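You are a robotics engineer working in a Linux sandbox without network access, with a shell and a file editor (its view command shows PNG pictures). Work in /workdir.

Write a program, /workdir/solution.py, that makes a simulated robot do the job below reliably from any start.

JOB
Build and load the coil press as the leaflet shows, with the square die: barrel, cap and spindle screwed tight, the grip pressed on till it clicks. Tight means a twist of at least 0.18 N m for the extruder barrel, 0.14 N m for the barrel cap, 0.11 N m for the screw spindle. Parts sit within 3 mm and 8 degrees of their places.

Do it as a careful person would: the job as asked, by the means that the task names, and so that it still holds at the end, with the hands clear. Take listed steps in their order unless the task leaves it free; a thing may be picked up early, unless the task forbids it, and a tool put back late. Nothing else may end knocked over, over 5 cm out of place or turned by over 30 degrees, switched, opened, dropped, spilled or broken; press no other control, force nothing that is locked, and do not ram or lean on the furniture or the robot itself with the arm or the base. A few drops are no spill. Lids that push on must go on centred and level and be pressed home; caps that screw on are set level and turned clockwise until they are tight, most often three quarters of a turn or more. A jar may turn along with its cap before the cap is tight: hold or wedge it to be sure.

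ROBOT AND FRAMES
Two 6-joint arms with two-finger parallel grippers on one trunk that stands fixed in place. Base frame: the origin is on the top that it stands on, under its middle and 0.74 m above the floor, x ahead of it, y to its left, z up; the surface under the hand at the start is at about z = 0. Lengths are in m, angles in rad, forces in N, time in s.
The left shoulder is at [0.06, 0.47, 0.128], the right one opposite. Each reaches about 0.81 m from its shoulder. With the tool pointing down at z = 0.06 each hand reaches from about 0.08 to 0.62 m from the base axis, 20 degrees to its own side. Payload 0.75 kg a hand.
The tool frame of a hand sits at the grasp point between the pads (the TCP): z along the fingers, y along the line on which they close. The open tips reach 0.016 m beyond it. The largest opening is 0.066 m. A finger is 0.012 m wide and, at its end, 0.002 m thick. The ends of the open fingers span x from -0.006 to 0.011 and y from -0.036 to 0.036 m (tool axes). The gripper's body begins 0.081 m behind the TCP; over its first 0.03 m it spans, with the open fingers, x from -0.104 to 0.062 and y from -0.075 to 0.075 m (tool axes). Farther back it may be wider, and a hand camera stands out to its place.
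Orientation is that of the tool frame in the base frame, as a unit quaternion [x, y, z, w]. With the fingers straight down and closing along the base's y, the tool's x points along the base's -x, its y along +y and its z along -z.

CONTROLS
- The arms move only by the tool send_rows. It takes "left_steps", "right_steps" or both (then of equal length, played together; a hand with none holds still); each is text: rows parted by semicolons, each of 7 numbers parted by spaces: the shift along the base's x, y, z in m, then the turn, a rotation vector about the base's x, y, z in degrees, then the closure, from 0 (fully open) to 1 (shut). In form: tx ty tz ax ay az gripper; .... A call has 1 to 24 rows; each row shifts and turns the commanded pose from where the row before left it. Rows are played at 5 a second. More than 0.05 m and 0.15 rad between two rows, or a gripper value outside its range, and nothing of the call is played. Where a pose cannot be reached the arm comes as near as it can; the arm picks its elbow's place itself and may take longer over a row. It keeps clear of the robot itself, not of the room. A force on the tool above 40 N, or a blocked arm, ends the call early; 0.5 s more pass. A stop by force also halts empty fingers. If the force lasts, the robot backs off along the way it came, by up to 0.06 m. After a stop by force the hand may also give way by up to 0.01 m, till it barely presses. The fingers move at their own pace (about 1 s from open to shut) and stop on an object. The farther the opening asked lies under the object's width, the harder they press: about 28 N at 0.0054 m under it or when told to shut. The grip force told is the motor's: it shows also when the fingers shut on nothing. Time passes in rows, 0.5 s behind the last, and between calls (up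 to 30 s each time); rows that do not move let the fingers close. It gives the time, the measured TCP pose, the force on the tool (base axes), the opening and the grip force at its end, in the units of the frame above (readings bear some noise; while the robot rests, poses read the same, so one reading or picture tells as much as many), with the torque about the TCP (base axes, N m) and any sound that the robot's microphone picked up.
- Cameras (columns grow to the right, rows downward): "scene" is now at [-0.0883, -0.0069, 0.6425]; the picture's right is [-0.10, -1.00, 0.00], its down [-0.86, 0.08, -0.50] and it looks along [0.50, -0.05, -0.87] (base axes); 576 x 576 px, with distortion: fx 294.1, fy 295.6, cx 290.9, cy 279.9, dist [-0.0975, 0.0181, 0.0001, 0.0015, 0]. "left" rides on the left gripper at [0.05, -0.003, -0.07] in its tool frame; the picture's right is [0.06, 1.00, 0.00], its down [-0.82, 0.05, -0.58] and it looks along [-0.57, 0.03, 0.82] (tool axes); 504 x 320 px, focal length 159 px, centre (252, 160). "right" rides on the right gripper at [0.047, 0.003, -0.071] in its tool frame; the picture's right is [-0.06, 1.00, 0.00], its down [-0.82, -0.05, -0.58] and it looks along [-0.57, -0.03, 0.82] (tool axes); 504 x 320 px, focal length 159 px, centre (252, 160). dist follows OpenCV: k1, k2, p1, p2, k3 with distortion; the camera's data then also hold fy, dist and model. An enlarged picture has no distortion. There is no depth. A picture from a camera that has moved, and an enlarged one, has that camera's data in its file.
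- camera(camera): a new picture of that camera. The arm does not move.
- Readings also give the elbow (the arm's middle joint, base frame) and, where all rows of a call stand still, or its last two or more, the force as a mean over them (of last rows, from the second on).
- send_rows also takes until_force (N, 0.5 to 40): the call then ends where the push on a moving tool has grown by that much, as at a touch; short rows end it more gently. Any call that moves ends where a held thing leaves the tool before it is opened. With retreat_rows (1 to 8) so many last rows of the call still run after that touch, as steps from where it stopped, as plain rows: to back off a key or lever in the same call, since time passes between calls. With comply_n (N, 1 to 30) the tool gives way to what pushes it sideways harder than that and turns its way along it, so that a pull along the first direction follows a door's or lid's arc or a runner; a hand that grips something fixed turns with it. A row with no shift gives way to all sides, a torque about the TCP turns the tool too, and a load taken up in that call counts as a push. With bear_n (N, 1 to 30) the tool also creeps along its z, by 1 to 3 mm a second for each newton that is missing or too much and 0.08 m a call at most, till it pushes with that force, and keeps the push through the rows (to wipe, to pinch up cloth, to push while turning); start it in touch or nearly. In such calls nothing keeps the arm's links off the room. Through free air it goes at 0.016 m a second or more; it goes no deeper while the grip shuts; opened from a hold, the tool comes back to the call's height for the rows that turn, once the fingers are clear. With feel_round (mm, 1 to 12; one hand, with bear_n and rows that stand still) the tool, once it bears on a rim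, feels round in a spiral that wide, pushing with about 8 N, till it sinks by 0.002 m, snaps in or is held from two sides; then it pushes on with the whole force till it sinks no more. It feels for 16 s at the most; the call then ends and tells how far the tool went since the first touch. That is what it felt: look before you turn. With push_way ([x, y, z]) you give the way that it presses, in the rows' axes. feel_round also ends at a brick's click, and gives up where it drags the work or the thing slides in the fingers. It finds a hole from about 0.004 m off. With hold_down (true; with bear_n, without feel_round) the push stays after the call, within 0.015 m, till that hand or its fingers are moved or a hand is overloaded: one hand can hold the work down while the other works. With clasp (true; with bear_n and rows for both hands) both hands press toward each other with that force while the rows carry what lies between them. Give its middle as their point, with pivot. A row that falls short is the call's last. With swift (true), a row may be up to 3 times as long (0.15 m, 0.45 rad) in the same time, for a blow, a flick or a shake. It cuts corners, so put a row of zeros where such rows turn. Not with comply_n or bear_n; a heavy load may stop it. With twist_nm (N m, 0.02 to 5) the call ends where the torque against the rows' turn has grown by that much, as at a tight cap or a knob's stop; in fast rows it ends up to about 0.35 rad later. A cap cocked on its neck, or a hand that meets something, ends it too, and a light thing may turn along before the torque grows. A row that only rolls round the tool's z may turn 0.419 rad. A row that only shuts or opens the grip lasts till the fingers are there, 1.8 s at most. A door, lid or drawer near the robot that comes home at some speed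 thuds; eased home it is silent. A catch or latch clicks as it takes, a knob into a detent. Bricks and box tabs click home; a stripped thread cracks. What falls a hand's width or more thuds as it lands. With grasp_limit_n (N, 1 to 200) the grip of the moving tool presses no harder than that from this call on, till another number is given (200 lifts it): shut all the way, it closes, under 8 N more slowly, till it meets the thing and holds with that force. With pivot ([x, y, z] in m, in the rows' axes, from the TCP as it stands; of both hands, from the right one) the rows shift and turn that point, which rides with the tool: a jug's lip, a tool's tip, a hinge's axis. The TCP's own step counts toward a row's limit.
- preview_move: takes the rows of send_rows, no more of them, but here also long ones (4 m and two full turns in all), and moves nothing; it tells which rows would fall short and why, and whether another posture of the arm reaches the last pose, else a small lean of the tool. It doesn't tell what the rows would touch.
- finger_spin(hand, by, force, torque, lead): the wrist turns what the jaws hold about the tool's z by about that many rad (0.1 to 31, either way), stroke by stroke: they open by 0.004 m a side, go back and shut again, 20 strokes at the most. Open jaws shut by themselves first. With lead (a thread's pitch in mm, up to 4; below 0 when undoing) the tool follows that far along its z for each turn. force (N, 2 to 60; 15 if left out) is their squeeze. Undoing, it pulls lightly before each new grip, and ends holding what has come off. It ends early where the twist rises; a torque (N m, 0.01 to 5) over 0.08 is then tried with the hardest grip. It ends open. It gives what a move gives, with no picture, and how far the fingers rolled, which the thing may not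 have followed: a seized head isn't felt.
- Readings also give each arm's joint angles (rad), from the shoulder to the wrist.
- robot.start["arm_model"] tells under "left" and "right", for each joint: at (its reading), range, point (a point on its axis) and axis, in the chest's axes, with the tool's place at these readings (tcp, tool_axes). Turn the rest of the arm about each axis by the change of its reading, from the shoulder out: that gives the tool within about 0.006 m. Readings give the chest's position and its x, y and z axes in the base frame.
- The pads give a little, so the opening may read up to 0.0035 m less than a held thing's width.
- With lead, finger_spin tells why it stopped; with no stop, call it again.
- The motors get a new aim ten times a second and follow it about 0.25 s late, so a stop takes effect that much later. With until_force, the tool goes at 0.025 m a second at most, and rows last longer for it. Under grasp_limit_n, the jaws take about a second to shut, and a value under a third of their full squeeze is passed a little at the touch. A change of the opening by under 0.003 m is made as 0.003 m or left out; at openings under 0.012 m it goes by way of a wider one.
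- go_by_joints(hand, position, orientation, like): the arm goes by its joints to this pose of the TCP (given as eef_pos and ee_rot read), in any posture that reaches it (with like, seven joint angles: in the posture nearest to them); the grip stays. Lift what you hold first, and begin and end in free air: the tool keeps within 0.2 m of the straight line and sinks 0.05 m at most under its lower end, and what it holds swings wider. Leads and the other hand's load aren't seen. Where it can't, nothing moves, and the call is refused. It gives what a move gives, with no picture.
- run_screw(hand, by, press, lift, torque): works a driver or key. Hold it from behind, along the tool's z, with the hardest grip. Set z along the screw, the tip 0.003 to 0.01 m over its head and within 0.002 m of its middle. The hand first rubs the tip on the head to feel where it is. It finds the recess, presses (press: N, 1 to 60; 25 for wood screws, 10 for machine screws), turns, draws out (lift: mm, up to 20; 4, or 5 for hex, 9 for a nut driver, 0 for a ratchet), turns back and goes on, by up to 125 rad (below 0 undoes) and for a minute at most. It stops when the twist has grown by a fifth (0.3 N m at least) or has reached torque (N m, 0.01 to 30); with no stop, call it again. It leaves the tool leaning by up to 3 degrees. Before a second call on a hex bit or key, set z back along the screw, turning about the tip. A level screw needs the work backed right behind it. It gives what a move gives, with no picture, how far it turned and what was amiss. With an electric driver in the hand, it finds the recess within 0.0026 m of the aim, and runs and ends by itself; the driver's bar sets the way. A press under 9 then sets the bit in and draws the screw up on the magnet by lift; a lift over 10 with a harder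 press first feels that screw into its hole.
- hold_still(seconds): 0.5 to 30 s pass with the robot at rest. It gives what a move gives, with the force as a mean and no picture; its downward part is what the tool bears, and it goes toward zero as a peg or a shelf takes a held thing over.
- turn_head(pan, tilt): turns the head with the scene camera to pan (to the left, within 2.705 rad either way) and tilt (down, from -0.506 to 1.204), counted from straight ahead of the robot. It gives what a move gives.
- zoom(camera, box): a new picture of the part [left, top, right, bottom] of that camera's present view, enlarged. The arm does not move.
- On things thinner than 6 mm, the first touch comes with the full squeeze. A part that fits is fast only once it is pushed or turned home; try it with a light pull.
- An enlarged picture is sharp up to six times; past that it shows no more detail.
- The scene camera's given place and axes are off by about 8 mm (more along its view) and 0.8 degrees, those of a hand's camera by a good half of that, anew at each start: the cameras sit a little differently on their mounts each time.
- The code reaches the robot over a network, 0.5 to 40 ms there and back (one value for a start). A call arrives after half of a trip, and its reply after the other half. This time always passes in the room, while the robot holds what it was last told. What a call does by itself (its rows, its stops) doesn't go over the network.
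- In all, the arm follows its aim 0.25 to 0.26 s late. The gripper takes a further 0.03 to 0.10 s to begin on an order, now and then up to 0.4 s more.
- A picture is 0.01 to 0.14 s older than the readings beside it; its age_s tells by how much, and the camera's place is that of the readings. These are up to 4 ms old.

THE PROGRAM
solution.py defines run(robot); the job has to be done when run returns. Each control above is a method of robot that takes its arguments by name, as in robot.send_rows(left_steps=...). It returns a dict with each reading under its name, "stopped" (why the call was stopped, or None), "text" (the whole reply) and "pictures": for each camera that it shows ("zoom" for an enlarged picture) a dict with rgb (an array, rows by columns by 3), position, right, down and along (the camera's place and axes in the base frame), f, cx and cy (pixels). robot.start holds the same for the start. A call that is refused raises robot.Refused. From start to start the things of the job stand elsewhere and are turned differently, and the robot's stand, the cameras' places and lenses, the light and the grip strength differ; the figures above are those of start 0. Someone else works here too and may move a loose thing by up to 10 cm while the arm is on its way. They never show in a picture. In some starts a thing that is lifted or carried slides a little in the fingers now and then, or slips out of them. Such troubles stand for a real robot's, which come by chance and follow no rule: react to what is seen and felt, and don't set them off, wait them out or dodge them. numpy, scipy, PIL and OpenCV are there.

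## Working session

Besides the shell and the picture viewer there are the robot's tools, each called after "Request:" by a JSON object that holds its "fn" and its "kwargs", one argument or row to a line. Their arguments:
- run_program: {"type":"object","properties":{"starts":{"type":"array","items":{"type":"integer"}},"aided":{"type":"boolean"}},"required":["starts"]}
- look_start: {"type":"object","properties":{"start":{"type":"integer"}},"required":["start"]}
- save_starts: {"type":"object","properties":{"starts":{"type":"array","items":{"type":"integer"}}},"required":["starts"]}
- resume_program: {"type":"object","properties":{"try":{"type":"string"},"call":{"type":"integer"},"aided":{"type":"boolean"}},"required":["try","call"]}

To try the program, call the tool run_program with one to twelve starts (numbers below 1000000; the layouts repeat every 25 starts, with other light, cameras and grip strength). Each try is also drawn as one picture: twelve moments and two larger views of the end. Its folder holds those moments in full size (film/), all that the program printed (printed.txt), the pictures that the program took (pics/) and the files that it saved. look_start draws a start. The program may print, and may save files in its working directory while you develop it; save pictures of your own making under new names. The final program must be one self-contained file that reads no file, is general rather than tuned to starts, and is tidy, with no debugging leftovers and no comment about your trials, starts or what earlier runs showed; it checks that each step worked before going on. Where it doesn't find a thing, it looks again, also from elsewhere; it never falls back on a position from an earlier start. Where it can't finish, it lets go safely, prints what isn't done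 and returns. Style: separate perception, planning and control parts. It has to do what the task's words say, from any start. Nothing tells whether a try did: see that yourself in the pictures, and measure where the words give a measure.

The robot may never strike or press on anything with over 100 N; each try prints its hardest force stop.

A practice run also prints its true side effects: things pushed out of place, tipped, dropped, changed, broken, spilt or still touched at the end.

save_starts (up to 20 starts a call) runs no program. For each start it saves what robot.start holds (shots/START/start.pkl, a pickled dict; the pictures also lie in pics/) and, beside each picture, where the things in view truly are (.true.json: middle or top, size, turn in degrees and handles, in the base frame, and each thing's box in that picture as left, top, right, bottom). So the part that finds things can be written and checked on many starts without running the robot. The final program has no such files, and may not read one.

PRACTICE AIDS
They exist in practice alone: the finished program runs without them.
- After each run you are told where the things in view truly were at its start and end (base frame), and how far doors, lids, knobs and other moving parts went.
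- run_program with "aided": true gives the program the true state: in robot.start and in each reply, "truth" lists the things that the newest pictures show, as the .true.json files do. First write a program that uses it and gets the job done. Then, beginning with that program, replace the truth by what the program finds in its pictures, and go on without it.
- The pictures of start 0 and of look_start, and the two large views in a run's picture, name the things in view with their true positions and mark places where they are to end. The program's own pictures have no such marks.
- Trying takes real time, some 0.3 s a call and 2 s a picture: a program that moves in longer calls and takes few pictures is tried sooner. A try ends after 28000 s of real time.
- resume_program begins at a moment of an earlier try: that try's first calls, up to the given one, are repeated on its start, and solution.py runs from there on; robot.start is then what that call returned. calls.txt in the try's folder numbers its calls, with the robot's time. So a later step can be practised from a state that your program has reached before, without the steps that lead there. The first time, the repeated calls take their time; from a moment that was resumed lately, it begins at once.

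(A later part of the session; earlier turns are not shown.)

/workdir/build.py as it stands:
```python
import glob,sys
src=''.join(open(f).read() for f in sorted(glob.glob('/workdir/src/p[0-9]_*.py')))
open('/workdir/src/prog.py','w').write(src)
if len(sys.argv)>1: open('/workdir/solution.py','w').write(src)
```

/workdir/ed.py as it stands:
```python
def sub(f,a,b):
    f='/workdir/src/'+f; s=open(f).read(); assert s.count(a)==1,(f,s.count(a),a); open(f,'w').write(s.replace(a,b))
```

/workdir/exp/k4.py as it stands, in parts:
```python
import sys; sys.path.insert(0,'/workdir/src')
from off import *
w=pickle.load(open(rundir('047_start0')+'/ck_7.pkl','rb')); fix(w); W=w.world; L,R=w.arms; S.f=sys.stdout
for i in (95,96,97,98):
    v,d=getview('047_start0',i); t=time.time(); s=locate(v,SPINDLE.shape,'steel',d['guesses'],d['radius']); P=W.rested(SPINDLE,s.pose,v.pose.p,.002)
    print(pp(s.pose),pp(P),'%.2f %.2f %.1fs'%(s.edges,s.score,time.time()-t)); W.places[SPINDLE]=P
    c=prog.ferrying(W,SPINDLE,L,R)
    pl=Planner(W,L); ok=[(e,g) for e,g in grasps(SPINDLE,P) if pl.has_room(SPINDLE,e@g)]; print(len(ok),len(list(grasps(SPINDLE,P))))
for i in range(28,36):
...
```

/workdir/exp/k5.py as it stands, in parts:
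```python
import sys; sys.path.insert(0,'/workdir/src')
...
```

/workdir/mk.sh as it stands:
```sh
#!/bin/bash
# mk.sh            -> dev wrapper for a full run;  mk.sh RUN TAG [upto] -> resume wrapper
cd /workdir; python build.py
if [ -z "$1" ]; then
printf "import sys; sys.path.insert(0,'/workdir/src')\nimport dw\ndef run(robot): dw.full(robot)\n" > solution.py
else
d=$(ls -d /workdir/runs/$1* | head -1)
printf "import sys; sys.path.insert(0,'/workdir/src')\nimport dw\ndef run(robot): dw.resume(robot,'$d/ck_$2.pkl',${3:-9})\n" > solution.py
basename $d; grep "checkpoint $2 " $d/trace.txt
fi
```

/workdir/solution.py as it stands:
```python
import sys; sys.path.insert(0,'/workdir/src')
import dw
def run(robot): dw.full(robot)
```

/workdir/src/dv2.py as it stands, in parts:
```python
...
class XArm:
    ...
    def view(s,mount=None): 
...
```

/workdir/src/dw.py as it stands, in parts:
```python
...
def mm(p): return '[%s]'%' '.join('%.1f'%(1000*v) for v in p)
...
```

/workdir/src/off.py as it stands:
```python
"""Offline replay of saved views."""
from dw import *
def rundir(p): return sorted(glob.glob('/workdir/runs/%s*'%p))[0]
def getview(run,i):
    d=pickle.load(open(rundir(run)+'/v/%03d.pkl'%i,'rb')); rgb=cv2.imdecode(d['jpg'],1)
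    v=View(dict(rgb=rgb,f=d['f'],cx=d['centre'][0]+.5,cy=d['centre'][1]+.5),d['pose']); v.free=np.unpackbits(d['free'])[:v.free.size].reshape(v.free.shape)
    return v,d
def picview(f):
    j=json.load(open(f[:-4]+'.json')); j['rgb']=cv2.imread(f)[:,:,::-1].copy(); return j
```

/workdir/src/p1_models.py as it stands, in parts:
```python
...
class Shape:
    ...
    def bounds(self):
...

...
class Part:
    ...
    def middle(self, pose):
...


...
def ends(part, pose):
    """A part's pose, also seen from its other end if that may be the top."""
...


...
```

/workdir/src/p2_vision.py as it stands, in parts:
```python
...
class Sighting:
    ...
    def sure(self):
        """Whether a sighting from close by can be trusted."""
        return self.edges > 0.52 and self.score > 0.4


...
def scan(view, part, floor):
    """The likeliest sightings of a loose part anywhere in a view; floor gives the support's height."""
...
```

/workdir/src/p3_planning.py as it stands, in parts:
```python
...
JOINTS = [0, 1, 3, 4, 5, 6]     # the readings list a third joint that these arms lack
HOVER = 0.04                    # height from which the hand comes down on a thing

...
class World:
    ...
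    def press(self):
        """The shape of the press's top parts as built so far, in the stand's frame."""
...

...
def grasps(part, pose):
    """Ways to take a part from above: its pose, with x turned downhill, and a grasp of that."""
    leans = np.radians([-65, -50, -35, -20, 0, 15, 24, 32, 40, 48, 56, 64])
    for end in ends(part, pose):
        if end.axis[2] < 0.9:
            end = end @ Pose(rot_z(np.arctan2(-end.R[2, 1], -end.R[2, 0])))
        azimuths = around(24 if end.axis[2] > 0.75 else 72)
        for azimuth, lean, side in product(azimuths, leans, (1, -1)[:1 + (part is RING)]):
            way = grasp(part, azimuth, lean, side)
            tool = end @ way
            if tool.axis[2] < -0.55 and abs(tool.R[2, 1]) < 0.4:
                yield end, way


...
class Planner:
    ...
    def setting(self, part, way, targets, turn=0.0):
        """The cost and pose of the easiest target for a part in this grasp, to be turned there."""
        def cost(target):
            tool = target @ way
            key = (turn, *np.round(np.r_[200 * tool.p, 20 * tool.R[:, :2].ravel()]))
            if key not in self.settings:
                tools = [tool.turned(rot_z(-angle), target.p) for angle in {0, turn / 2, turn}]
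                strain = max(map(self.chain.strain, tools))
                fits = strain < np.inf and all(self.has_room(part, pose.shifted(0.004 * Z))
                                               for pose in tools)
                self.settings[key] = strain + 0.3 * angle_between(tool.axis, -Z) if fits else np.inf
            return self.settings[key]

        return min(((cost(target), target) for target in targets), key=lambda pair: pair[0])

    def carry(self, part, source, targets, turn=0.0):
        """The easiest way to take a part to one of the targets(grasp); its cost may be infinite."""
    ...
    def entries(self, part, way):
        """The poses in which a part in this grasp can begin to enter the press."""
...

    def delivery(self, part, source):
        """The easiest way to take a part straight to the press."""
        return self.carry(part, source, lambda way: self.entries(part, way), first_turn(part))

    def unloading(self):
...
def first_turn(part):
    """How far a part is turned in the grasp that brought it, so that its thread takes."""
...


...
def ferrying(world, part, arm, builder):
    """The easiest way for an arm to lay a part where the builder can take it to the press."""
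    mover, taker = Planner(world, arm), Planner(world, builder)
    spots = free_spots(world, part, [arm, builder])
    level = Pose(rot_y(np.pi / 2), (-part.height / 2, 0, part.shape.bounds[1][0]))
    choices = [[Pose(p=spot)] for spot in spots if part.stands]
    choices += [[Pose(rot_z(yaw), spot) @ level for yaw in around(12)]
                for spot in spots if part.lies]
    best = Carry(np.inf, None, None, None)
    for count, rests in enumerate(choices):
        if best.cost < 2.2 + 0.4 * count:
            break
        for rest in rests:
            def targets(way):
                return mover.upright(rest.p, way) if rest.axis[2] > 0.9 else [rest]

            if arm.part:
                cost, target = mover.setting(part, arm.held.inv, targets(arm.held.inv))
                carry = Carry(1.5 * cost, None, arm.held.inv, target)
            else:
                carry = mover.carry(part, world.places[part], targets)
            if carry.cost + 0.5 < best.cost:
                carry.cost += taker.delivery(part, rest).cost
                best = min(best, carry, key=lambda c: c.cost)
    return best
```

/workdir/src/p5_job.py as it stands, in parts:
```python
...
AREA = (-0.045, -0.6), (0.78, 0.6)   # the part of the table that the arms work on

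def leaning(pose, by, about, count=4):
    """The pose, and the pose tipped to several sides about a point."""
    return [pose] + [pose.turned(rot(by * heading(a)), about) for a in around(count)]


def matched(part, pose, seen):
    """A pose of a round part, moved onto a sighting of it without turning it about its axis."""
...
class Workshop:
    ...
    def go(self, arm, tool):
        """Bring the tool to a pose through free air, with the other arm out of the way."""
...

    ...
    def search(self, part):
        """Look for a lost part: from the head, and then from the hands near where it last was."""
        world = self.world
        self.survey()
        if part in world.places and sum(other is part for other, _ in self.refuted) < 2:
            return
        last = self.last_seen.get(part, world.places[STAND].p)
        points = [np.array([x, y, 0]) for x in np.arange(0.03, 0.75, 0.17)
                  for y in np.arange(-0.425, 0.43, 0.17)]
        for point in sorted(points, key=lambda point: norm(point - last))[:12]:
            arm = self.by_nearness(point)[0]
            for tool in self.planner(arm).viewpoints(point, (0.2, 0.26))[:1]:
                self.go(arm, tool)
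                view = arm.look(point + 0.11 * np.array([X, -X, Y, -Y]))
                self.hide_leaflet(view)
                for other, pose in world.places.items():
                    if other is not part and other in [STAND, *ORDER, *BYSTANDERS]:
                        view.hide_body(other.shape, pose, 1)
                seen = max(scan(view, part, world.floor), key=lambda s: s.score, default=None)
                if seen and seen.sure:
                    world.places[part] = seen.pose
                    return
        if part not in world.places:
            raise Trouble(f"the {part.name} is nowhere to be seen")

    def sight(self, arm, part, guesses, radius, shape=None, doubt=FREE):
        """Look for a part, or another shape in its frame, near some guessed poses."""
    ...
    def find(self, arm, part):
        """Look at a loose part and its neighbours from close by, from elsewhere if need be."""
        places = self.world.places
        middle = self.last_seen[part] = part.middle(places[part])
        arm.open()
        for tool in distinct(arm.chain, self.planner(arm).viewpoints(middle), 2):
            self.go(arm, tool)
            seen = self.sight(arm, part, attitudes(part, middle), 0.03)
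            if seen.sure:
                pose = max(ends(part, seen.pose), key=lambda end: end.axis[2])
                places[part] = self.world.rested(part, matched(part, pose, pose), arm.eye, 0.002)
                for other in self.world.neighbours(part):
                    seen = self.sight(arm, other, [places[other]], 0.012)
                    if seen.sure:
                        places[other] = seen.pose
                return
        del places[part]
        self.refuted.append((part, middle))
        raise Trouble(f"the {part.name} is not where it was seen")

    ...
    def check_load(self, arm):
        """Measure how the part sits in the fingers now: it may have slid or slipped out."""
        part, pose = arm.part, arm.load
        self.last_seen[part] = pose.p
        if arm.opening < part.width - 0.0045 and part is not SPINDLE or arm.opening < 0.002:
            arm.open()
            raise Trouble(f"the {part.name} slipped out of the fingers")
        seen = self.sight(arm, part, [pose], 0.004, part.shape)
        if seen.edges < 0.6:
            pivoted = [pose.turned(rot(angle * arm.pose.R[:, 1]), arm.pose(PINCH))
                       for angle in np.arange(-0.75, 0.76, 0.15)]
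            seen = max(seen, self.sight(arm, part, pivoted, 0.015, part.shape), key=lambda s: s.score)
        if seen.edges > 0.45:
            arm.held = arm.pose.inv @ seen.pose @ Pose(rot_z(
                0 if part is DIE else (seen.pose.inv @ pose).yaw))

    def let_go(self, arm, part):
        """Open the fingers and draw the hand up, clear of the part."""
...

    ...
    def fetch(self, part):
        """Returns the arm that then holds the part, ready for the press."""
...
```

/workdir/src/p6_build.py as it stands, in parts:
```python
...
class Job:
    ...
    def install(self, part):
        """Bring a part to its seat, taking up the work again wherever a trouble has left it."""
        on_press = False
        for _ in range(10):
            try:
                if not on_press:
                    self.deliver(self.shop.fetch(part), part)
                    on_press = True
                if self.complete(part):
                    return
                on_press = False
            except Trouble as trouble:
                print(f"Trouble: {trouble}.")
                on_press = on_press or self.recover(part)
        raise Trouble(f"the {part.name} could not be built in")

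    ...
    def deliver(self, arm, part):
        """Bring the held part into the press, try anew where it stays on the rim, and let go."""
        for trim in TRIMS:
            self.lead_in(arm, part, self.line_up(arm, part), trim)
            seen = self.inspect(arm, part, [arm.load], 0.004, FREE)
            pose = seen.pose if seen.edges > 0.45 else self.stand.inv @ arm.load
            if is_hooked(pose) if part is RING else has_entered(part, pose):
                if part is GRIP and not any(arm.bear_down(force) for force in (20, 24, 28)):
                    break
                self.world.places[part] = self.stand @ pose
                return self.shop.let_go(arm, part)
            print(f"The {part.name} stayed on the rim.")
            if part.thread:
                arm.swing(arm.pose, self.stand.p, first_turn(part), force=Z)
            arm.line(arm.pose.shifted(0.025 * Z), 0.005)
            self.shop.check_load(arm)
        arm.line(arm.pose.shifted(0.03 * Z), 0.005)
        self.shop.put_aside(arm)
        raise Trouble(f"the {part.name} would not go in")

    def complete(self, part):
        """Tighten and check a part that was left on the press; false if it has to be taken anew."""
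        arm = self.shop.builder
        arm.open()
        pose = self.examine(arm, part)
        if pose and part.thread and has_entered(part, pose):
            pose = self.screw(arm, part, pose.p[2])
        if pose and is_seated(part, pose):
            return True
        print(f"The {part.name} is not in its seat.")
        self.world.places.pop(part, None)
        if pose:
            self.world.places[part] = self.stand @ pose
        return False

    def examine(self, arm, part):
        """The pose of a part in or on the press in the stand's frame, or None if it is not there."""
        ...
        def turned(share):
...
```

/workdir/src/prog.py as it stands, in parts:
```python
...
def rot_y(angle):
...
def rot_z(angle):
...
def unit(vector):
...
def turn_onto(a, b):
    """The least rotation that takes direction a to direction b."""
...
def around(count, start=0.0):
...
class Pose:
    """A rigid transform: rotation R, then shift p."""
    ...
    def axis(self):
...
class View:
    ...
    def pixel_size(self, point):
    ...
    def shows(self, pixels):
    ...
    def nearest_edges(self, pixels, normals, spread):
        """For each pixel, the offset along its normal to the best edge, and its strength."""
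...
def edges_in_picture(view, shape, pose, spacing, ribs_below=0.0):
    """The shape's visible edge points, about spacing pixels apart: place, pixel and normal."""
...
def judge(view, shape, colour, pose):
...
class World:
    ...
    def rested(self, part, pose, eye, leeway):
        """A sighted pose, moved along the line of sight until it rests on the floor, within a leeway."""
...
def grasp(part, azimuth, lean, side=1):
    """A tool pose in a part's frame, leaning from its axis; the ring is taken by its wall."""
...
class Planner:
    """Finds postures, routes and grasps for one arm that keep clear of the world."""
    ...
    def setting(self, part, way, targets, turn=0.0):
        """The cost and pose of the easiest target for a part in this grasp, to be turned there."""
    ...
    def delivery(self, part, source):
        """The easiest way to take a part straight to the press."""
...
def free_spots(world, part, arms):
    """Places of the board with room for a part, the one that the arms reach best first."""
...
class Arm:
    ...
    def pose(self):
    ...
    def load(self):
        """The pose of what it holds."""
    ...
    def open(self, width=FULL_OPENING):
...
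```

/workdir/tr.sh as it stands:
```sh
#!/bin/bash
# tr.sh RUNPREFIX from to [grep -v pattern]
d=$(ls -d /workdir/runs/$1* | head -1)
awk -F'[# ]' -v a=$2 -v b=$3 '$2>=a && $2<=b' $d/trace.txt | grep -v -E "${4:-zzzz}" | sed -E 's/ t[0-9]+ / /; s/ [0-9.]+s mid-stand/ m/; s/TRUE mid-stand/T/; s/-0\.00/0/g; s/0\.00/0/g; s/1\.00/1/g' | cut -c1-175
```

```bash
cd /workdir; cat > exp/k6.py <<'EOF'
import sys; sys.path.insert(0,'/workdir/exp')
from k5 import *
w=pickle.load(open(rundir('047_start0')+'/ck_7.pkl','rb')); fix(w); W=w.world; L,R=w.arms; S.quiet=True
ax=unit([-.86,.52,.03]); W.places[SPINDLE]=Pose(turn_onto(Z,ax),[.4848,.2658,.011])
part=SPINDLE
mover, taker = Planner(W, L), Planner(W, R)
spots = free_spots(W, part, [L,R])
level = Pose(rot_y(np.pi / 2), (-part.height / 2, 0, part.shape.bounds[1][0]))
for spot in spots[:4]:
    print(mm(spot))
    for az,lean in ((0,64),(0,48),(180,-65),(180,-50),(180,-35),(180,40),(180,64),(0,-50)):
        way=grasp(part,np.radians(az),np.radians(lean))
        print(az,lean,np.round((Pose()@level@way).axis,2),' '.join('%.1f'%mover.setting(part,way,[Pose(rot_z(yaw), spot) @ level])[0] for yaw in around(24)))
    print('take',' '.join('%.1f'%taker.delivery(part,Pose(rot_z(yaw), spot) @ level).cost for yaw in around(24)))
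EOF
python exp/k6.py; grep -n -i -E "lay|ferry|lean" runs/03[789]*/printed.txt | head
```

```text
[423.7 2.3 12.0]
0 64 [-0.44  0.   -0.9 ] inf inf inf inf 1.1 0.4 0.3 0.3 inf inf inf inf inf inf inf inf inf inf inf inf inf inf inf inf
0 48 [-0.67  0.   -0.74] inf inf inf inf 1.0 0.4 0.4 0.6 1.0 inf inf inf inf inf inf inf inf inf inf inf inf inf inf inf
180 -65 [-0.42 -0.   -0.91] inf inf inf inf 1.1 0.5 0.2 0.2 0.2 0.2 0.2 0.2 inf inf inf inf inf inf inf inf inf inf inf inf
180 -50 [-0.64 -0.   -0.77] inf inf inf inf 1.0 0.4 0.4 0.5 0.7 0.7 inf inf inf inf inf inf inf inf inf inf inf inf inf inf
180 -35 [-0.82 -0.   -0.57] inf inf inf inf 1.0 0.5 0.5 0.8 inf inf inf inf inf inf inf inf inf inf inf inf inf inf inf inf
180 40 [-0.77  0.    0.64] inf inf inf inf inf inf inf inf inf inf inf inf inf inf inf inf inf inf inf inf inf inf inf inf
180 64 [-0.44  0.    0.9 ] inf inf inf inf inf inf inf inf inf inf inf inf inf inf inf inf inf inf inf inf inf inf inf inf
0 -50 [-0.64  0.    0.77] inf inf inf inf inf inf inf inf inf inf inf inf inf inf inf inf inf inf inf inf inf inf inf inf
take inf inf inf inf inf inf inf inf inf inf inf inf inf inf inf inf 1.6 1.2 1.2 inf inf inf inf inf
[424.1 62.3 12.0]
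0 64 [-0.44  0.   -0.9 ] inf inf inf 0.9 0.3 0.3 0.3 0.3 0.5 inf inf inf inf inf inf inf inf inf inf inf inf inf inf inf
0 48 [-0.67  0.   -0.74] inf inf inf 1.2 0.4 inf inf 0.6 1.0 inf inf inf inf inf inf inf inf inf inf inf inf inf inf inf
180 -65 [-0.42 -0.   -0.91] inf inf 1.6 0.9 0.3 0.2 0.2 0.2 0.2 0.1 0.2 0.2 0.2 0.3 inf inf inf inf inf inf inf inf inf inf
180 -50 [-0.64 -0.   -0.77] inf inf inf 1.2 0.4 0.4 0.4 0.5 0.8 inf inf inf inf inf inf inf inf inf inf inf inf inf inf inf
180 -35 [-0.82 -0.   -0.57] inf inf inf inf inf inf inf inf inf inf inf inf inf inf inf inf inf inf inf inf inf inf inf inf
180 40 [-0.77  0.    0.64] inf inf inf inf inf inf inf inf inf inf inf inf inf inf inf inf inf inf inf inf inf inf inf inf
180 64 [-0.44  0.    0.9 ] inf inf inf inf inf inf inf inf inf inf inf inf inf inf inf inf inf inf inf inf inf inf inf inf
0 -50 [-0.64  0.    0.77] inf inf inf inf inf inf inf inf inf inf inf inf inf inf inf inf inf inf inf inf inf inf inf inf
take inf inf inf inf inf inf inf inf inf inf inf inf inf inf inf inf 1.7 1.2 1.4 2.6 inf inf inf inf
[423.4 -37.7 12.0]
0 64 [-0.44  0.   -0.9 ] inf inf inf inf inf 1.1 0.5 0.3 inf inf inf inf inf inf inf inf inf inf inf inf inf inf inf inf
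0 48 [-0.67  0.   -0.74] inf inf inf inf 1.6 0.6 0.4 0.6 1.0 inf inf inf inf inf inf inf inf inf inf inf inf inf inf inf
180 -65 [-0.42 -0.   -0.91] inf inf inf inf inf 1.2 0.6 0.3 0.1 0.2 inf inf inf inf inf inf inf inf inf inf inf inf inf inf
180 -50 [-0.64 -0.   -0.77] inf inf inf inf 1.6 0.7 0.3 0.5 0.6 inf inf inf inf inf inf inf inf inf inf inf inf inf inf inf
180 -35 [-0.82 -0.   -0.57] inf inf inf inf 1.6 0.6 0.5 0.8 inf inf inf inf inf inf inf inf inf inf inf inf inf inf inf inf
180 40 [-0.77  0.    0.64] inf inf inf inf inf inf inf inf inf inf inf inf inf inf inf inf inf inf inf inf inf inf inf inf
180 64 [-0.44  0.    0.9 ] inf inf inf inf inf inf inf inf inf inf inf inf inf inf inf inf inf inf inf inf inf inf inf inf
0 -50 [-0.64  0.    0.77] inf inf inf inf inf inf inf inf inf inf inf inf inf inf inf inf inf inf inf inf inf inf inf inf
take inf inf inf inf inf inf inf inf inf inf inf inf inf inf inf inf 1.6 1.3 1.2 1.3 inf inf inf inf
[424.4 102.3 12.0]
0 64 [-0.44  0.   -0.9 ] inf inf 1.0 0.4 0.3 0.3 0.3 0.3 0.4 inf inf inf inf inf inf 0.4 inf inf inf inf inf inf inf inf
0 48 [-0.67  0.   -0.74] inf inf 1.7 0.7 0.4 0.4 0.4 0.5 0.9 inf inf inf inf inf inf inf inf inf inf inf inf inf inf inf
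180 -65 [-0.42 -0.   -0.91] inf 1.6 1.0 0.4 0.3 0.3 0.2 0.2 0.2 0.2 0.2 0.2 0.2 0.3 0.3 0.4 1.0 inf inf inf inf inf inf inf
180 -50 [-0.64 -0.   -0.77] inf inf 1.6 0.7 0.4 0.4 0.4 0.5 0.8 inf inf 0.5 inf inf inf inf inf inf inf inf inf inf inf inf
180 -35 [-0.82 -0.   -0.57] inf inf inf 1.1 inf inf inf 0.6 inf inf inf inf inf inf inf inf inf inf inf inf inf inf inf inf
180 40 [-0.77  0.    0.64] inf inf inf inf inf inf inf inf inf inf inf inf inf inf inf inf inf inf inf inf inf inf inf inf
180 64 [-0.44  0.    0.9 ] inf inf inf inf inf inf inf inf inf inf inf inf inf inf inf inf inf inf inf inf inf inf inf inf
0 -50 [-0.64  0.    0.77] inf inf inf inf inf inf inf inf inf inf inf inf inf inf inf inf inf inf inf inf inf inf inf inf
take inf inf inf inf inf inf inf inf inf inf inf inf inf inf inf inf inf 2.4 2.3 inf inf inf inf inf
runs/037_start0/printed.txt:2:ferry left 1.3 s cost 2.8
runs/037_start0/printed.txt:6:pick l screw spindle cost 2.8 lean 90 tool [-0.13 -0.22 -0.97] held [52.9  0.  23.6][-1.   -0.   -0.09] op 0.027 -> [420. 104.  26.][-0. -1.  0.]
runs/037_start0/printed.txt:10:ferry right 6.3 s cost inf
runs/037_start0/printed.txt:12:ferry left 3.3 s cost inf
runs/037_start0/printed.txt:17:pick r screw spindle cost 2.1 lean 56 tool [ 0.2   0.39 -0.9 ] held [41.2 -0.7 49.2][-0.82  0.02 -0.58] op 0.027 -> [529.2 -75.7 174.7][0. 0. 1.]
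```

```bash
cd /workdir; cat > /tmp/e.py <<'EOF'
from ed import sub
sub('p3_planning.py','''    leans = np.radians([-65, -50, -35, -20, 0, 15, 24, 32, 40, 48, 56, 64])
''','''    leans = np.radians([-90, -78, -65, -50, -35, -20, 0, 15, 24, 32, 40, 48, 56, 64, 77, 90])
''')
sub('p3_planning.py','''        return min(((cost(target), target) for target in targets), key=lambda pair: pair[0])
''','''        return min(((cost(target), target) for target in targets), key=lambda pair: pair[0],
                   default=(np.inf, None))
''')
sub('p3_planning.py','''        """The easiest way to take a part straight to the press."""
        return self.carry(part, source, lambda way: self.entries(part, way), first_turn(part))
''','''        """The easiest way to take a part straight to the press, with the camera above its rim."""
        def targets(way):
            return self.entries(part, way) if way.axis[2] < -0.42 else []

        return self.carry(part, source, targets, first_turn(part))
''')
sub('p3_planning.py','''                carry.cost += taker.delivery(part, rest).cost
''','''                carry.cost += min(taker.delivery(part, rest).cost, DETOUR)
''')
sub('p3_planning.py','''HOVER = 0.04 ''','''DETOUR = 6                      # the cost of having to lay a part down once more
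HOVER = 0.04 ''')
EOF
python /tmp/e.py; python build.py; python exp/k4.py
```

```text
[486.1 264.8 -0.6](-0.86 0.52 0.03) [484.8 265.8 11.0](-0.86 0.52 0.03) 0.63 0.57 0.7s
#0 t0   ferry left 2.8 s cost 3.0
10 102
[485.9 265.2 1.1](-0.85 0.52 0.06) [484.7 265.7 9.4](-0.85 0.52 0.06) 0.61 0.53 0.9s
#0 t0   ferry left 2.8 s cost 3.0
11 108
[486.3 264.8 0.5](-0.86 0.52 0.03) [484.9 265.6 10.9](-0.86 0.52 0.03) 0.63 0.55 0.9s
#0 t0   ferry left 2.8 s cost 3.0
10 104
[487.1 264.7 -0.1](-0.85 0.52 0.01) [485.1 265.6 11.9](-0.85 0.52 0.01) 0.63 0.57 0.9s
#0 t0   ferry left 2.8 s cost 3.0
9 97
0.43 0.40 | 0.38 0.36 | 0.42 0.41 | 0.44 0.40 | 0.44 0.42 | 0.33 0.32 | 0.42 0.42 | 0.39 0.35 | 
```

```bash
cd /workdir; ./mk.sh 047_start0 7
```

```text
047_start0
#758 t1280 checkpoint 7 call 758
```

Request:
{"fn": "resume_program", "kwargs": {
  "try": "047_start0",
  "call": 758,
  "aided": true
}}

```text
start 0: the program ran to its end; ended at 2127 s after 225 calls; force stops 0; side effects: none; picture: runs/048_start0/film.png
truly, at the start (base frame, m): extruder stand middle [0.53, -0.075, 0.046], turned 90.0 degrees; sealing ring middle [0.49, -0.345, 0.023], turned 90.0 degrees; square die middle [0.58, -0.295, 0.023], turned 90.0 degrees; terracotta clay plug middle [0.366, 0.052, 0.018], turned -136.0 degrees; white clay plug middle [0.351, 0.12, 0.016], turned 93.0 degrees; extruder piston middle [0.573, 0.119, 0.022], turned -99.0 degrees; extruder barrel middle [0.436, -0.255, 0.037], turned -52.0 degrees; barrel cap middle [0.395, -0.042, 0.023], turned 157.0 degrees; screw spindle middle [0.446, 0.288, 0.012], turned 10.0 degrees; black hand grip middle [0.549, 0.27, 0.021], turned 152.0 degrees; coil press leaflet middle [0.207, -0.02, 0.133],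 turned 91.0 degrees; coil press ware board middle [0.51, -0.075, 0.02], turned 90.0 degrees; strap die middle [0.58, -0.225, 0.023], turned 90.0 degrees; teal t-shirt middle [0.382, 0.415, 0.035], its own corners (two of the hem, then the upper outer ends) [[0.462, 0.409, 0.002], [0.383, 0.389, 0.001], [0.364, 0.513, 0.001], [0.442, 0.342, 0.003]], the middle of its top edge [0.289, 0.467, 0.002], 18% lying open; round die middle [0.58, -0.365, 0.023], turned 90.0 degrees; blue towel middle [0.323, -0.541, 0.019], its own corners [[0.266, -0.623, 0.001], [0.216, -0.476, 0.002], [0.312, -0.466, 0.029], [0.437, -0.581, 0.001]], 25% lying open
truly, at the end (base frame, m): extruder stand middle [0.53, -0.075, 0.046], turned 83.0 degrees; sealing ring middle [0.531, -0.075, 0.064], turned 60.0 degrees; terracotta clay plug middle [0.53, -0.074, 0.098], turned 104.0 degrees; white clay plug middle [0.53, -0.074, 0.122], turned 49.0 degrees; extruder piston middle [0.531, -0.074, 0.144], turned 104.0 degrees; extruder barrel middle [0.53, -0.075, 0.114], turned -82.0 degrees; barrel cap middle [0.53, -0.075, 0.161], turned -66.0 degrees; screw spindle middle [0.53, -0.075, 0.204], turned -140.0 degrees; black hand grip middle [0.55, 0.272, 0.02], turned 152.0 degrees; blue towel middle [0.323, -0.541, 0.019], its own corners [[0.266, -0.623, 0.001], [0.216, -0.476, 0.002], [0.312, -0.466, 0.029], [0.437, -0.581, 0.001]], 25% lying open; teal t-shirt middle [0.382, 0.415, 0.035], its own corners (two of the hem, then the upper outer ends) [[0.462, 0.409, 0.002], [0.383, 0.389, 0.001], [0.364, 0.513, 0.001], [0.442, 0.342, 0.003]], the middle of its top edge [0.289, 0.467, 0.002], 18% lying open; folded teal t-shirt middle [0.545, 0.668, 0.031], turned 91.0 degrees; folded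 teal t-shirt middle [0.537, 0.663, 0.01], turned 89.0 degrees; round die middle [0.581, -0.365, 0.023], turned 90.0 degrees
#766 Trouble: the screw spindle is not where it was seen.
#840 The screw spindle is not in its seat.
#865 Trouble: no hand can take the screw spindle as it lies.
#868 Trouble: no hand can take the screw spindle as it lies.
#871 Trouble: no hand can take the screw spindle as it lies.
#885 Trouble: the screw spindle is not where it was seen.
#904 Trouble: the screw spindle is not where it was seen.
#930 Trouble: the screw spindle is not where it was seen.
#953 Trouble: the screw spindle is not where it was seen.
#981 Trouble: the screw spindle is not where it was seen.
#981 Stopped the screw spindle could not be built in
```

```bash
cd /workdir; ./tr.sh 048_start0 758 872 'place '
```

```text
#758 checkpoint 7 call 758
#758 ===== screw spindle wall 784
#758   delivery l cost inf 0.0s
#758   delivery r cost 1.8 0.1s
#764  c0 r crew spindle [-61.6 -338.4 10.4](0.01 0.99 -0.16) e0.22 c1 s0.22 d [2.0 8.0 -10.2] m [-597.6 -222.8 -5.9] T [-84.0 363.0 0.0] y10 t81
#766  c1 r crew spindle [-101.1 -301.6 12.5](0.36 -0.93 0.02) e0.13 c1 s0.16 d [-23.5 -30.0 -1.1] m [-623.2 -260.8 3.2] T [-84.0 363.0 0.0] y10 t81
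#766 >> Trouble: the screw spindle is not where it was seen.
#766 SEARCH screw spindle
#777 survey 11.1s
#777   delivery l cost inf 0.0s
#777   delivery r cost inf 0.0s
#781  c2 l crew spindle [486.2 264.9 1.2](-0.85 0.52 0.05) e0.65 c0.99 s0.58 d [3.5 0.9 -10.4] m [-83.4 362.1 -6.7] T [-84.0 363.0 0.0] y10 t81
#781   delivery l cost inf 0.0s
#781   ferry left 3.0 s cost 3.0
#781 PICK l screw spindle cost 3.0 lean -90 tool [-0.09 -0.05 -0.99] -> [443.6 96.1 25.7](-0.50 -0.87 0)
#784  c3 l crew spindle [486.6 266.1 0.8](-0.88 0.47 0.11) e0.57 c1 s0.48 d [0.6 -1.2 -7.0] m [-83.8 361.5 -5.1] T [-84.0 363.0 0.0] y10 t81
#792 shut 200 op 27.0 F 28
#794  c4 l crew spindle [484.2 267.9 38.7](-0.87 0.47 0.12) e0.56 c1 s0.51 d [1.4 -1.1 -5.2] m [-86.1 363.5 33.4] T [-86.0 364.0 37.0] y8 t80
#795  c5 l crew spindle [484.5 267.7 38.6](-0.88 0.47 0.11) e0.60 c1 s0.53 d [4.3 -4.1 -17.8] m [-85.9 363.1 32.8] T [-85.0 363.0 38.0] y9 t80
#795 held [-55.5 -0.6 16.0](1 0 0.02) op 0.027
#795 picked held [-55.5 -0.6 16.0](1 0 0.02) op 0.027
#795 LAY l screw spindle [443.6 96.1 25.7](-0.50 -0.87 0)
#798  c6 l crew spindle [445.5 96.4 64.1](-0.50 -0.86 -0.01) e0.50 c1 s0.45 d [-0.7 -0.2 0.8] m [-110.4 139.8 53.8] T [-110.0 138.0 56.0] y138 t88
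#799  c7 l crew spindle [450.6 102.7 60.4](-0.48 -0.86 -0.17) e0.54 c1 s0.49 d [7.7 7.6 -24.3] m [-104.2 146.2 43.5] T [-110.0 138.0 56.0] y138 t88
#799 held [-63.0 -0.9 19.9](0.99 -0.01 0.17) op 0.027
#803   delivery l cost inf 0.1s
#803   delivery r cost 1.7 0.1s
#809  c8 r crew spindle [446.3 98.0 16.5](-0.54 -0.84 0.10) e0.56 c0.98 s0.55 d [1.0 3.7 -6.1] m [-110.9 142.4 10.3] T [-112.0 139.0 12.0] y105 t81
#809   delivery r cost 2.5 0.1s
#809 PICK r screw spindle cost 2.5 lean 48 tool [ 0.16  0.6  -0.78] -> [536.3 -77.1 170.1](0 0 1)
#812  c9 r crew spindle [447.0 95.7 15.7](-0.54 -0.83 0.13) e0.62 c1 s0.61 d [1.7 -1.0 -2.5] m [-110.1 140.3 10.9] T [-112.0 139.0 12.0] y105 t81
#815 shut 200 op 27.0 F 28
#817  c10 r crew spindle [446.9 94.5 41.6](-0.56 -0.82 0.14) e0.60 c1 s0.58 d [0.6 1.3 -4.5] m [-111.1 139.7 36.9] T [-112.0 138.0 40.0] y100 t79
#817 held [45.3 0.9 54.9](-0.76 -0.02 -0.65) op 0.027
#817 picked held [45.3 0.9 54.9](-0.76 -0.02 -0.65) op 0.027
#821  c11 r stand [537.1 -76.6 9.3](0 0 1) e0.94 c1 s0.59 d [0.8 0.5 -0.7] 0.3s
#823  c12 r crew spindle [534.3 -78.4 189.5](-0.01 -0.05 1) e0.74 c1 s0.66 d [-1.1 -3.4 1.8] m [-3.0 -3.6 219.2] T [-1.0 -1.0 219.0] y-81 t2
#823 held [44.7 0.6 52.8](-0.72 -0.01 -0.70) op 0.027
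#823 LEAD r screw spindle lean 46 stretch 0.92 [0.0 0.0]
#824     foot [1.0 -0.6 170.0] aim [0.0 0.0 170.0] tilt 0.01 F [-21 -13 -10]
#825     foot [0.0 0.6 169.8] aim [0.0 -0.0 169.9] tilt 0.01 F [-7 -6 -3]
#826     foot [-1.7 -2.3 154.2] aim [-0.0 -0.0 160.0] tilt 0.02 F [-1 -4  9]
#827     foot [-2.4 -2.3 154.0] aim [0.0 0.0 159.0] tilt 0.02 F [18  7  9]
#828     foot [-2.0 -1.6 153.9] aim [0.0 -0.0 150.0] tilt 0.01 F [16  6 11]
#829     foot [-4.2 1.8 152.5] aim [0.0 0.0 150.0] tilt 0.01 F [-18 -20  -3]
#829 led in [-4.2 1.8 152.5] tilt 0.01 F [-18. -20.  -3.] op 27.0
#830  c13 r crew spindle [532.5 -75.4 161.8](0 0 1) e0.74 c1 s0.63 d [-0.4 -0.3 -0.1] m [-4.5 1.3 191.4] T [0.0 0.0 192.0] y-140 t0
#830   on press [1.1 4.4 152.4](0 0 1) yaw -59
#836  c14 r crew spindle [532.9 -74.6 165.0](0.02 0 1) e0.48 c1 s0.54 d [-3.4 1.8 13.7] m [-3.4 1.8 194.7] T [0.0 0.0 192.0] y-140 t0
#836   on press [1.9 4.0 155.7](0 -0.02 1) yaw -0
#837  c15 r crew spindle [491.6 -97.5 200.0](0.86 0.46 0.22) e0.31 c1 s0.32 d [-11.8 -2.9 0.4] m [-11.8 -2.9 199.4] T [0.0 0.0 192.0] y-140 t0
#837   on press [-21.1 45.2 190.7](0.47 -0.86 0.22) yaw -130
#839  c16 r crew spindle [534.9 -79.7 162.7](0.03 0.07 1) e0.48 c1 s0.53 d [-0.7 -0.5 11.2] m [-0.7 -0.5 192.2] T [0.0 0.0 192.0] y-140 t0
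#839   on press [-3.1 2.0 153.3](0.07 -0.03 1) yaw 0
#840  c17 r crew spindle [537.4 -35.4 195.8](-0.24 -0.97 -0.02) e0.28 c1 s0.31 d [-8.9 3.4 -13.4] m [-8.9 3.4 185.6] T [0.0 0.0 192.0] y-140 t0
#840   on press [41.2 -0.3 186.4](-0.97 0.24 -0.02) yaw -104
#840 >> The screw spindle is not in its seat.
#840 SEARCH screw spindle
#848 survey 18.4s
#862   delivery l cost inf 0.0s
#862   delivery r cost inf 0.0s
#865  c18 r crew spindle [843.2 -81.3 24.0](0.40 -0.92 0) e0.59 c0.70 s0.46 d [-1.8 -14.2 18.4] m [321.7 -40.5 14.5] T [0.0 0.0 192.0] y-140 t0
#865   delivery r cost inf 0.0s
#865   ferry right 3.3 s cost inf
#865 >> Trouble: no hand can take the screw spindle as it lies.
#865   delivery l cost inf 0.0s
#865   delivery r cost inf 0.0s
#868  c19 r crew spindle [930.0 -146.7 -8.3](-0.75 0.59 0.30) e0.58 c0.67 s0.45 d [33.5 -9.4 -12.3] m [363.8 -47.3 -5.9] T [0.0 0.0 192.0] y-140 t0
#868   delivery r cost inf 0.0s
#868   ferry right 3.3 s cost inf
#868 >> Trouble: no hand can take the screw spindle as it lies.
#868   delivery l cost inf 0.0s
#868   delivery r cost inf 0.0s
#871  c20 r crew spindle [867.2 -109.1 17.9](0.46 -0.88 -0.08) e0.58 c0.67 s0.45 d [-3.5 -16.5 0.2] m [348.3 -67.0 5.6] T [0.0 0.0 192.0] y-140 t0
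#871   delivery r cost inf 0.0s
#871   ferry right 3.3 s cost inf
#871 >> Trouble: no hand can take the screw spindle as it lies.
#871 SEARCH screw spindle
```

```bash
cd /workdir; cat cr.py; python cr.py 048_start0 2 6 7 8 12 13 14 16 18
```

```text
import sys,glob,cv2,numpy as np
d=sorted(glob.glob('/workdir/runs/%s'%(sys.argv[1] if '_' in sys.argv[1] else '%03d_*'%int(sys.argv[1]))))[0]
F=sorted(glob.glob(d+'/c/*.jpg')); idx=[]
for a in sys.argv[2:]:
    idx+=list(range(len(F)))[slice(*[int(x) if x else None for x in a.split(':')])] if ':' in a else [int(a)]
ims=[cv2.imread(F[i]) for i in idx]; nc=3 if len(ims)<=9 else 4
if nc==4: ims=[cv2.resize(i,None,fx=.75,fy=.75,interpolation=cv2.INTER_AREA) for i in ims]
ims+=[ims[0]*0]*(-len(ims)%nc); cv2.imwrite('/workdir/view/a.png',np.vstack([np.hstack(ims[j:j+nc]) for j in range(0,len(ims),nc)])); print(len(F))
31
```

View /workdir/view/a.png

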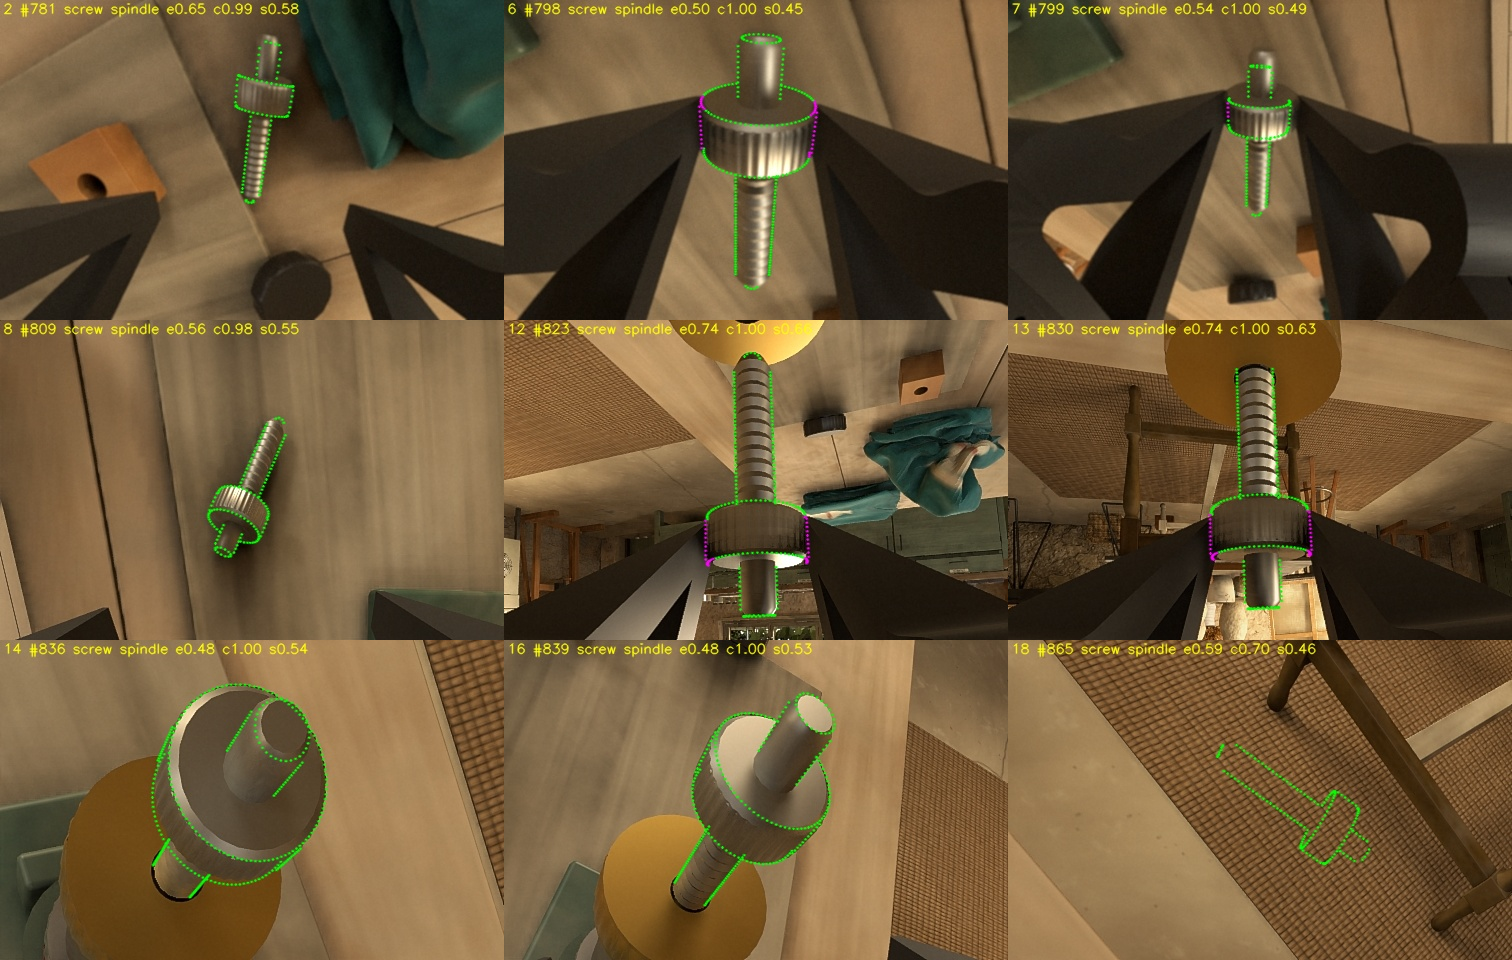

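```bash
cd /workdir; cat > exp/k7.py <<'EOF'
import sys; sys.path.insert(0,'/workdir/src')
from off import *
import copy
def calm(view,shape,pose):
    _, pixels, normals = edges_in_picture(view, shape, pose, 3)
    c=pixels.mean(0); out=[]
    size=view.pixel_size(pose.p)
    for d in around(8):
        p=pixels+np.array([np.cos(d),np.sin(d)])*0.025/size; sh=view.shows(p)
        if sh.sum()>8:
            o,s=view.nearest_edges(p[sh],normals[sh],1.5); out.append((s*np.exp(-.5*o**2)).mean())
    return np.median(out) if out else 0
for run in ('047_start0','048_start0'):
    for f in sorted(glob.glob(rundir(run)+'/v/*.pkl')):
        i=int(f[-7:-4]); v,d=getview(run,i)
        if d['part'] is SPINDLE:
            sh=copy.copy(d['shape']); sh.ribs=sh.ribs[:0]; r=d['result']; j=judge(v,sh,'steel',r.pose)
            print(run[:3],i,mm(r.pose.p),'px %.2f'%(1000*v.pixel_size(r.pose.p)),'e%.2f s%.2f'%(r.edges,r.score),'| noribs e%.2f s%.2f'%(j.edges,j.score),'calm %.2f'%calm(v,sh,r.pose))
EOF
python exp/k7.py
```

```text
047 93 [-62.2 -284.8 -19.8] px 0.63 e0.24 s0.25 | noribs e0.28 s0.16 calm 0.06
047 94 [-54.2 -304.6 -4.6] px 0.53 e0.16 s0.19 | noribs e0.23 s0.16 calm 0.08
047 95 [485.8 264.8 0.9] px 0.63 e0.63 s0.60 | noribs e0.55 s0.51 calm 0.21
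047 96 [489.4 264.8 -15.2] px 0.64 e0.57 s0.57 | noribs e0.64 s0.60 calm 0.19
047 97 [486.1 264.9 0.8] px 0.60 e0.62 s0.58 | noribs e0.52 s0.48 calm 0.22
047 98 [487.1 264.7 -0.0] px 0.60 e0.64 s0.59 | noribs e0.56 s0.52 calm 0.16
047 99 [489.9 264.4 -15.8] px 0.65 e0.57 s0.57 | noribs e0.61 s0.58 calm 0.18
047 100 [-95.8 -79.5 15.1] px 0.60 e0.19 s0.21 | noribs e0.19 s0.16 calm 0.08
047 101 [-58.0 -69.2 2.8] px 0.48 e0.21 s0.23 | noribs e0.26 s0.16 calm 0.07
047 102 [316.1 132.8 25.1] px 0.52 e0.28 s0.28 | noribs e0.38 s0.25 calm 0.12
047 103 [312.9 124.7 0.8] px 0.57 e0.31 s0.38 | noribs e0.44 s0.35 calm 0.19
047 104 [262.3 64.1 15.2] px 0.54 e0.42 s0.40 | noribs e0.42 s0.36 calm 0.21
047 105 [258.1 94.9 42.2] px 0.45 e0.44 s0.43 | noribs e0.42 s0.28 calm 0.15
047 106 [486.1 265.1 1.2] px 0.59 e0.62 s0.58 | noribs e0.52 s0.48 calm 0.19
048 0 [-61.6 -338.4 10.4] px 0.46 e0.22 s0.22 | noribs e0.25 s0.20 calm 0.06
048 1 [-101.1 -301.6 12.5] px 0.58 e0.13 s0.16 | noribs e0.24 s0.21 calm 0.07
048 2 [486.2 264.9 1.2] px 0.64 e0.65 s0.58 | noribs e0.57 s0.54 calm 0.23
048 3 [486.6 266.1 0.8] px 0.40 e0.57 s0.48 | noribs e0.41 s0.38 calm 0.14
048 4 [484.2 267.9 38.7] px 0.36 e0.56 s0.51 | noribs e0.62 s0.55 calm 0.15
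048 5 [484.5 267.7 38.6] px 0.54 e0.60 s0.53 | noribs e0.67 s0.56 calm 0.16
048 6 [445.5 96.4 64.1] px 0.34 e0.50 s0.45 | noribs e0.54 s0.47 calm 0.15
048 7 [450.6 102.7 60.4] px 0.56 e0.54 s0.49 | noribs e0.57 s0.47 calm 0.18
048 8 [446.3 98.0 16.5] px 0.52 e0.56 s0.55 | noribs e0.59 s0.53 calm 0.18
048 9 [447.0 95.7 15.7] px 0.35 e0.62 s0.61 | noribs e0.53 s0.51 calm 0.14
048 10 [446.9 94.5 41.6] px 0.32 e0.60 s0.58 | noribs e0.56 s0.48 calm 0.16
048 12 [534.3 -78.4 189.5] px 0.31 e0.74 s0.66 | noribs e0.69 s0.56 calm 0.23
048 13 [532.5 -75.4 161.8] px 0.31 e0.74 s0.63 | noribs e0.69 s0.49 calm 0.28
048 14 [532.9 -74.6 165.0] px 0.25 e0.48 s0.54 | noribs e0.59 s0.55 calm 0.10
048 15 [491.6 -97.5 200.0] px 0.41 e0.31 s0.32 | noribs e0.34 s0.31 calm 0.14
048 16 [534.9 -79.7 162.7] px 0.32 e0.48 s0.53 | noribs e0.61 s0.50 calm 0.12
048 17 [537.4 -35.4 195.8] px 0.47 e0.28 s0.31 | noribs e0.34 s0.22 calm 0.19
048 18 [843.2 -81.3 24.0] px 0.43 e0.59 s0.46 | noribs e0.59 s0.46 calm 0.55
048 19 [930.0 -146.7 -8.3] px 0.59 e0.58 s0.45 | noribs e0.58 s0.45 calm 0.51
048 20 [867.2 -109.1 17.9] px 0.45 e0.58 s0.45 | noribs e0.61 s0.46 calm 0.53
048 21 [390.9 -220.0 16.6] px 0.58 e0.22 s0.22 | noribs e0.24 s0.21 calm 0.11
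048 22 [406.1 -286.6 38.4] px 0.50 e0.22 s0.20 | noribs e0.28 s0.18 calm 0.06
048 23 [371.1 -105.9 40.2] px 0.51 e0.20 s0.21 | noribs e0.22 s0.21 calm 0.10
048 24 [389.9 -113.0 46.6] px 0.54 e0.32 s0.25 | noribs e0.35 s0.25 calm 0.09
048 25 [374.6 -137.7 19.3] px 0.60 e0.20 s0.22 | noribs e0.21 s0.19 calm 0.11
048 26 [387.4 -123.2 51.7] px 0.56 e0.34 s0.28 | noribs e0.40 s0.30 calm 0.11
048 27 [385.7 -103.9 42.5] px 0.52 e0.30 s0.25 | noribs e0.34 s0.26 calm 0.10
048 28 [390.4 -111.5 46.6] px 0.53 e0.32 s0.25 | noribs e0.36 s0.25 calm 0.09
048 29 [371.2 -115.9 43.7] px 0.53 e0.22 s0.22 | noribs e0.23 s0.22 calm 0.12
048 30 [389.0 -108.7 50.0] px 0.59 e0.34 s0.27 | noribs e0.37 s0.28 calm 0.10
```

```bash
cd /workdir; cat > /tmp/e.py <<'EOF'
from ed import sub
sub('p2_vision.py','''        return self.edges > 0.52 and self.score > 0.4
''','''        return self.score > 0.4 and self.edges + self.score > 0.92
''')
sub('p5_job.py','''def leaning(pose''','''def in_area(point):
    return bool((point[:2] > AREA[0]).all() and (point[:2] < AREA[1]).all())


def leaning(pose''')
sub('p5_job.py','''                seen = max(scan(view, part, world.floor), key=lambda s: s.score, default=None)
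                if seen and seen.sure:
                    world.places[part] = seen.pose
                    return
''','''                for seen in sorted(scan(view, part, world.floor), key=lambda seen: -seen.score):
                    if seen.sure and in_area(part.middle(seen.pose)):
                        world.places[part] = seen.pose
                        return
''')
sub('p5_job.py','''        middle = self.last_seen[part] = part.middle(places[part])
''','''        middle = part.middle(places[part])
        self.last_seen.setdefault(part, middle)
''')
sub('p5_job.py','''            if seen.sure:
                pose = max(ends(part, seen.pose), key=lambda end: end.axis[2])
                places[part] = self.world.rested(part, matched(part, pose, pose), arm.eye, 0.002)
''','''            if seen.sure and in_area(part.middle(seen.pose)):
                pose = max(ends(part, seen.pose), key=lambda end: end.axis[2])
                places[part] = self.world.rested(part, matched(part, pose, pose), arm.eye, 0.002)
                self.last_seen[part] = part.middle(places[part])
''')
sub('p5_job.py','''        if seen.edges < 0.6:
            pivoted = [pose.turned(rot(angle * arm.pose.R[:, 1]), arm.pose(PINCH))
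                       for angle in np.arange(-0.75, 0.76, 0.15)]
            seen = max(seen, self.sight(arm, part, pivoted, 0.015, part.shape), key=lambda s: s.score)
''','''        if seen.edges < (0.5 if part is SPINDLE else 0.6):
            pivoted = [pose.turned(rot(angle * arm.pose.R[:, 1]), arm.pose(PINCH))
                       for angle in np.arange(-0.75, 0.76, 0.15)]
            other = self.sight(arm, part, pivoted, 0.015, part.shape)
            seen = other if other.score > seen.score + 0.06 else seen
''')
sub('p6_build.py','''            try:
                if not on_press:
                    self.deliver(self.shop.fetch(part), part)
                    on_press = True
                if self.complete(part):
''','''            try:
                pose = None
                if not on_press:
                    pose = self.deliver(self.shop.fetch(part), part)
                    on_press = True
                if self.complete(part, pose if part.thread else None):
''')
sub('p6_build.py','''                self.world.places[part] = self.stand @ pose
                return self.shop.let_go(arm, part)
''','''                self.world.places[part] = self.stand @ pose
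                self.shop.let_go(arm, part)
                return pose
''')
sub('p6_build.py','''        """Bring the held part into the press, try anew where it stays on the rim, and let go."""
''','''        """Bring the held part into the press and let go; returns its pose in the stand's frame."""
''')
sub('p6_build.py','''    def complete(self, part):''','''    def complete(self, part, pose):''')
sub('p6_build.py','''        pose = self.examine(arm, part)
        if pose and part.thread''','''        pose = pose or self.examine(arm, part)
        if pose and part.thread''')
sub('p6_build.py','''            if seen.sure:
                return seen.pose
        return None
''','''            if seen.sure or seen is within and seen.score > 0.45:
                return seen.pose
        return None
''')
EOF
python /tmp/e.py; ./mk.sh
```

```text
(no output)
```

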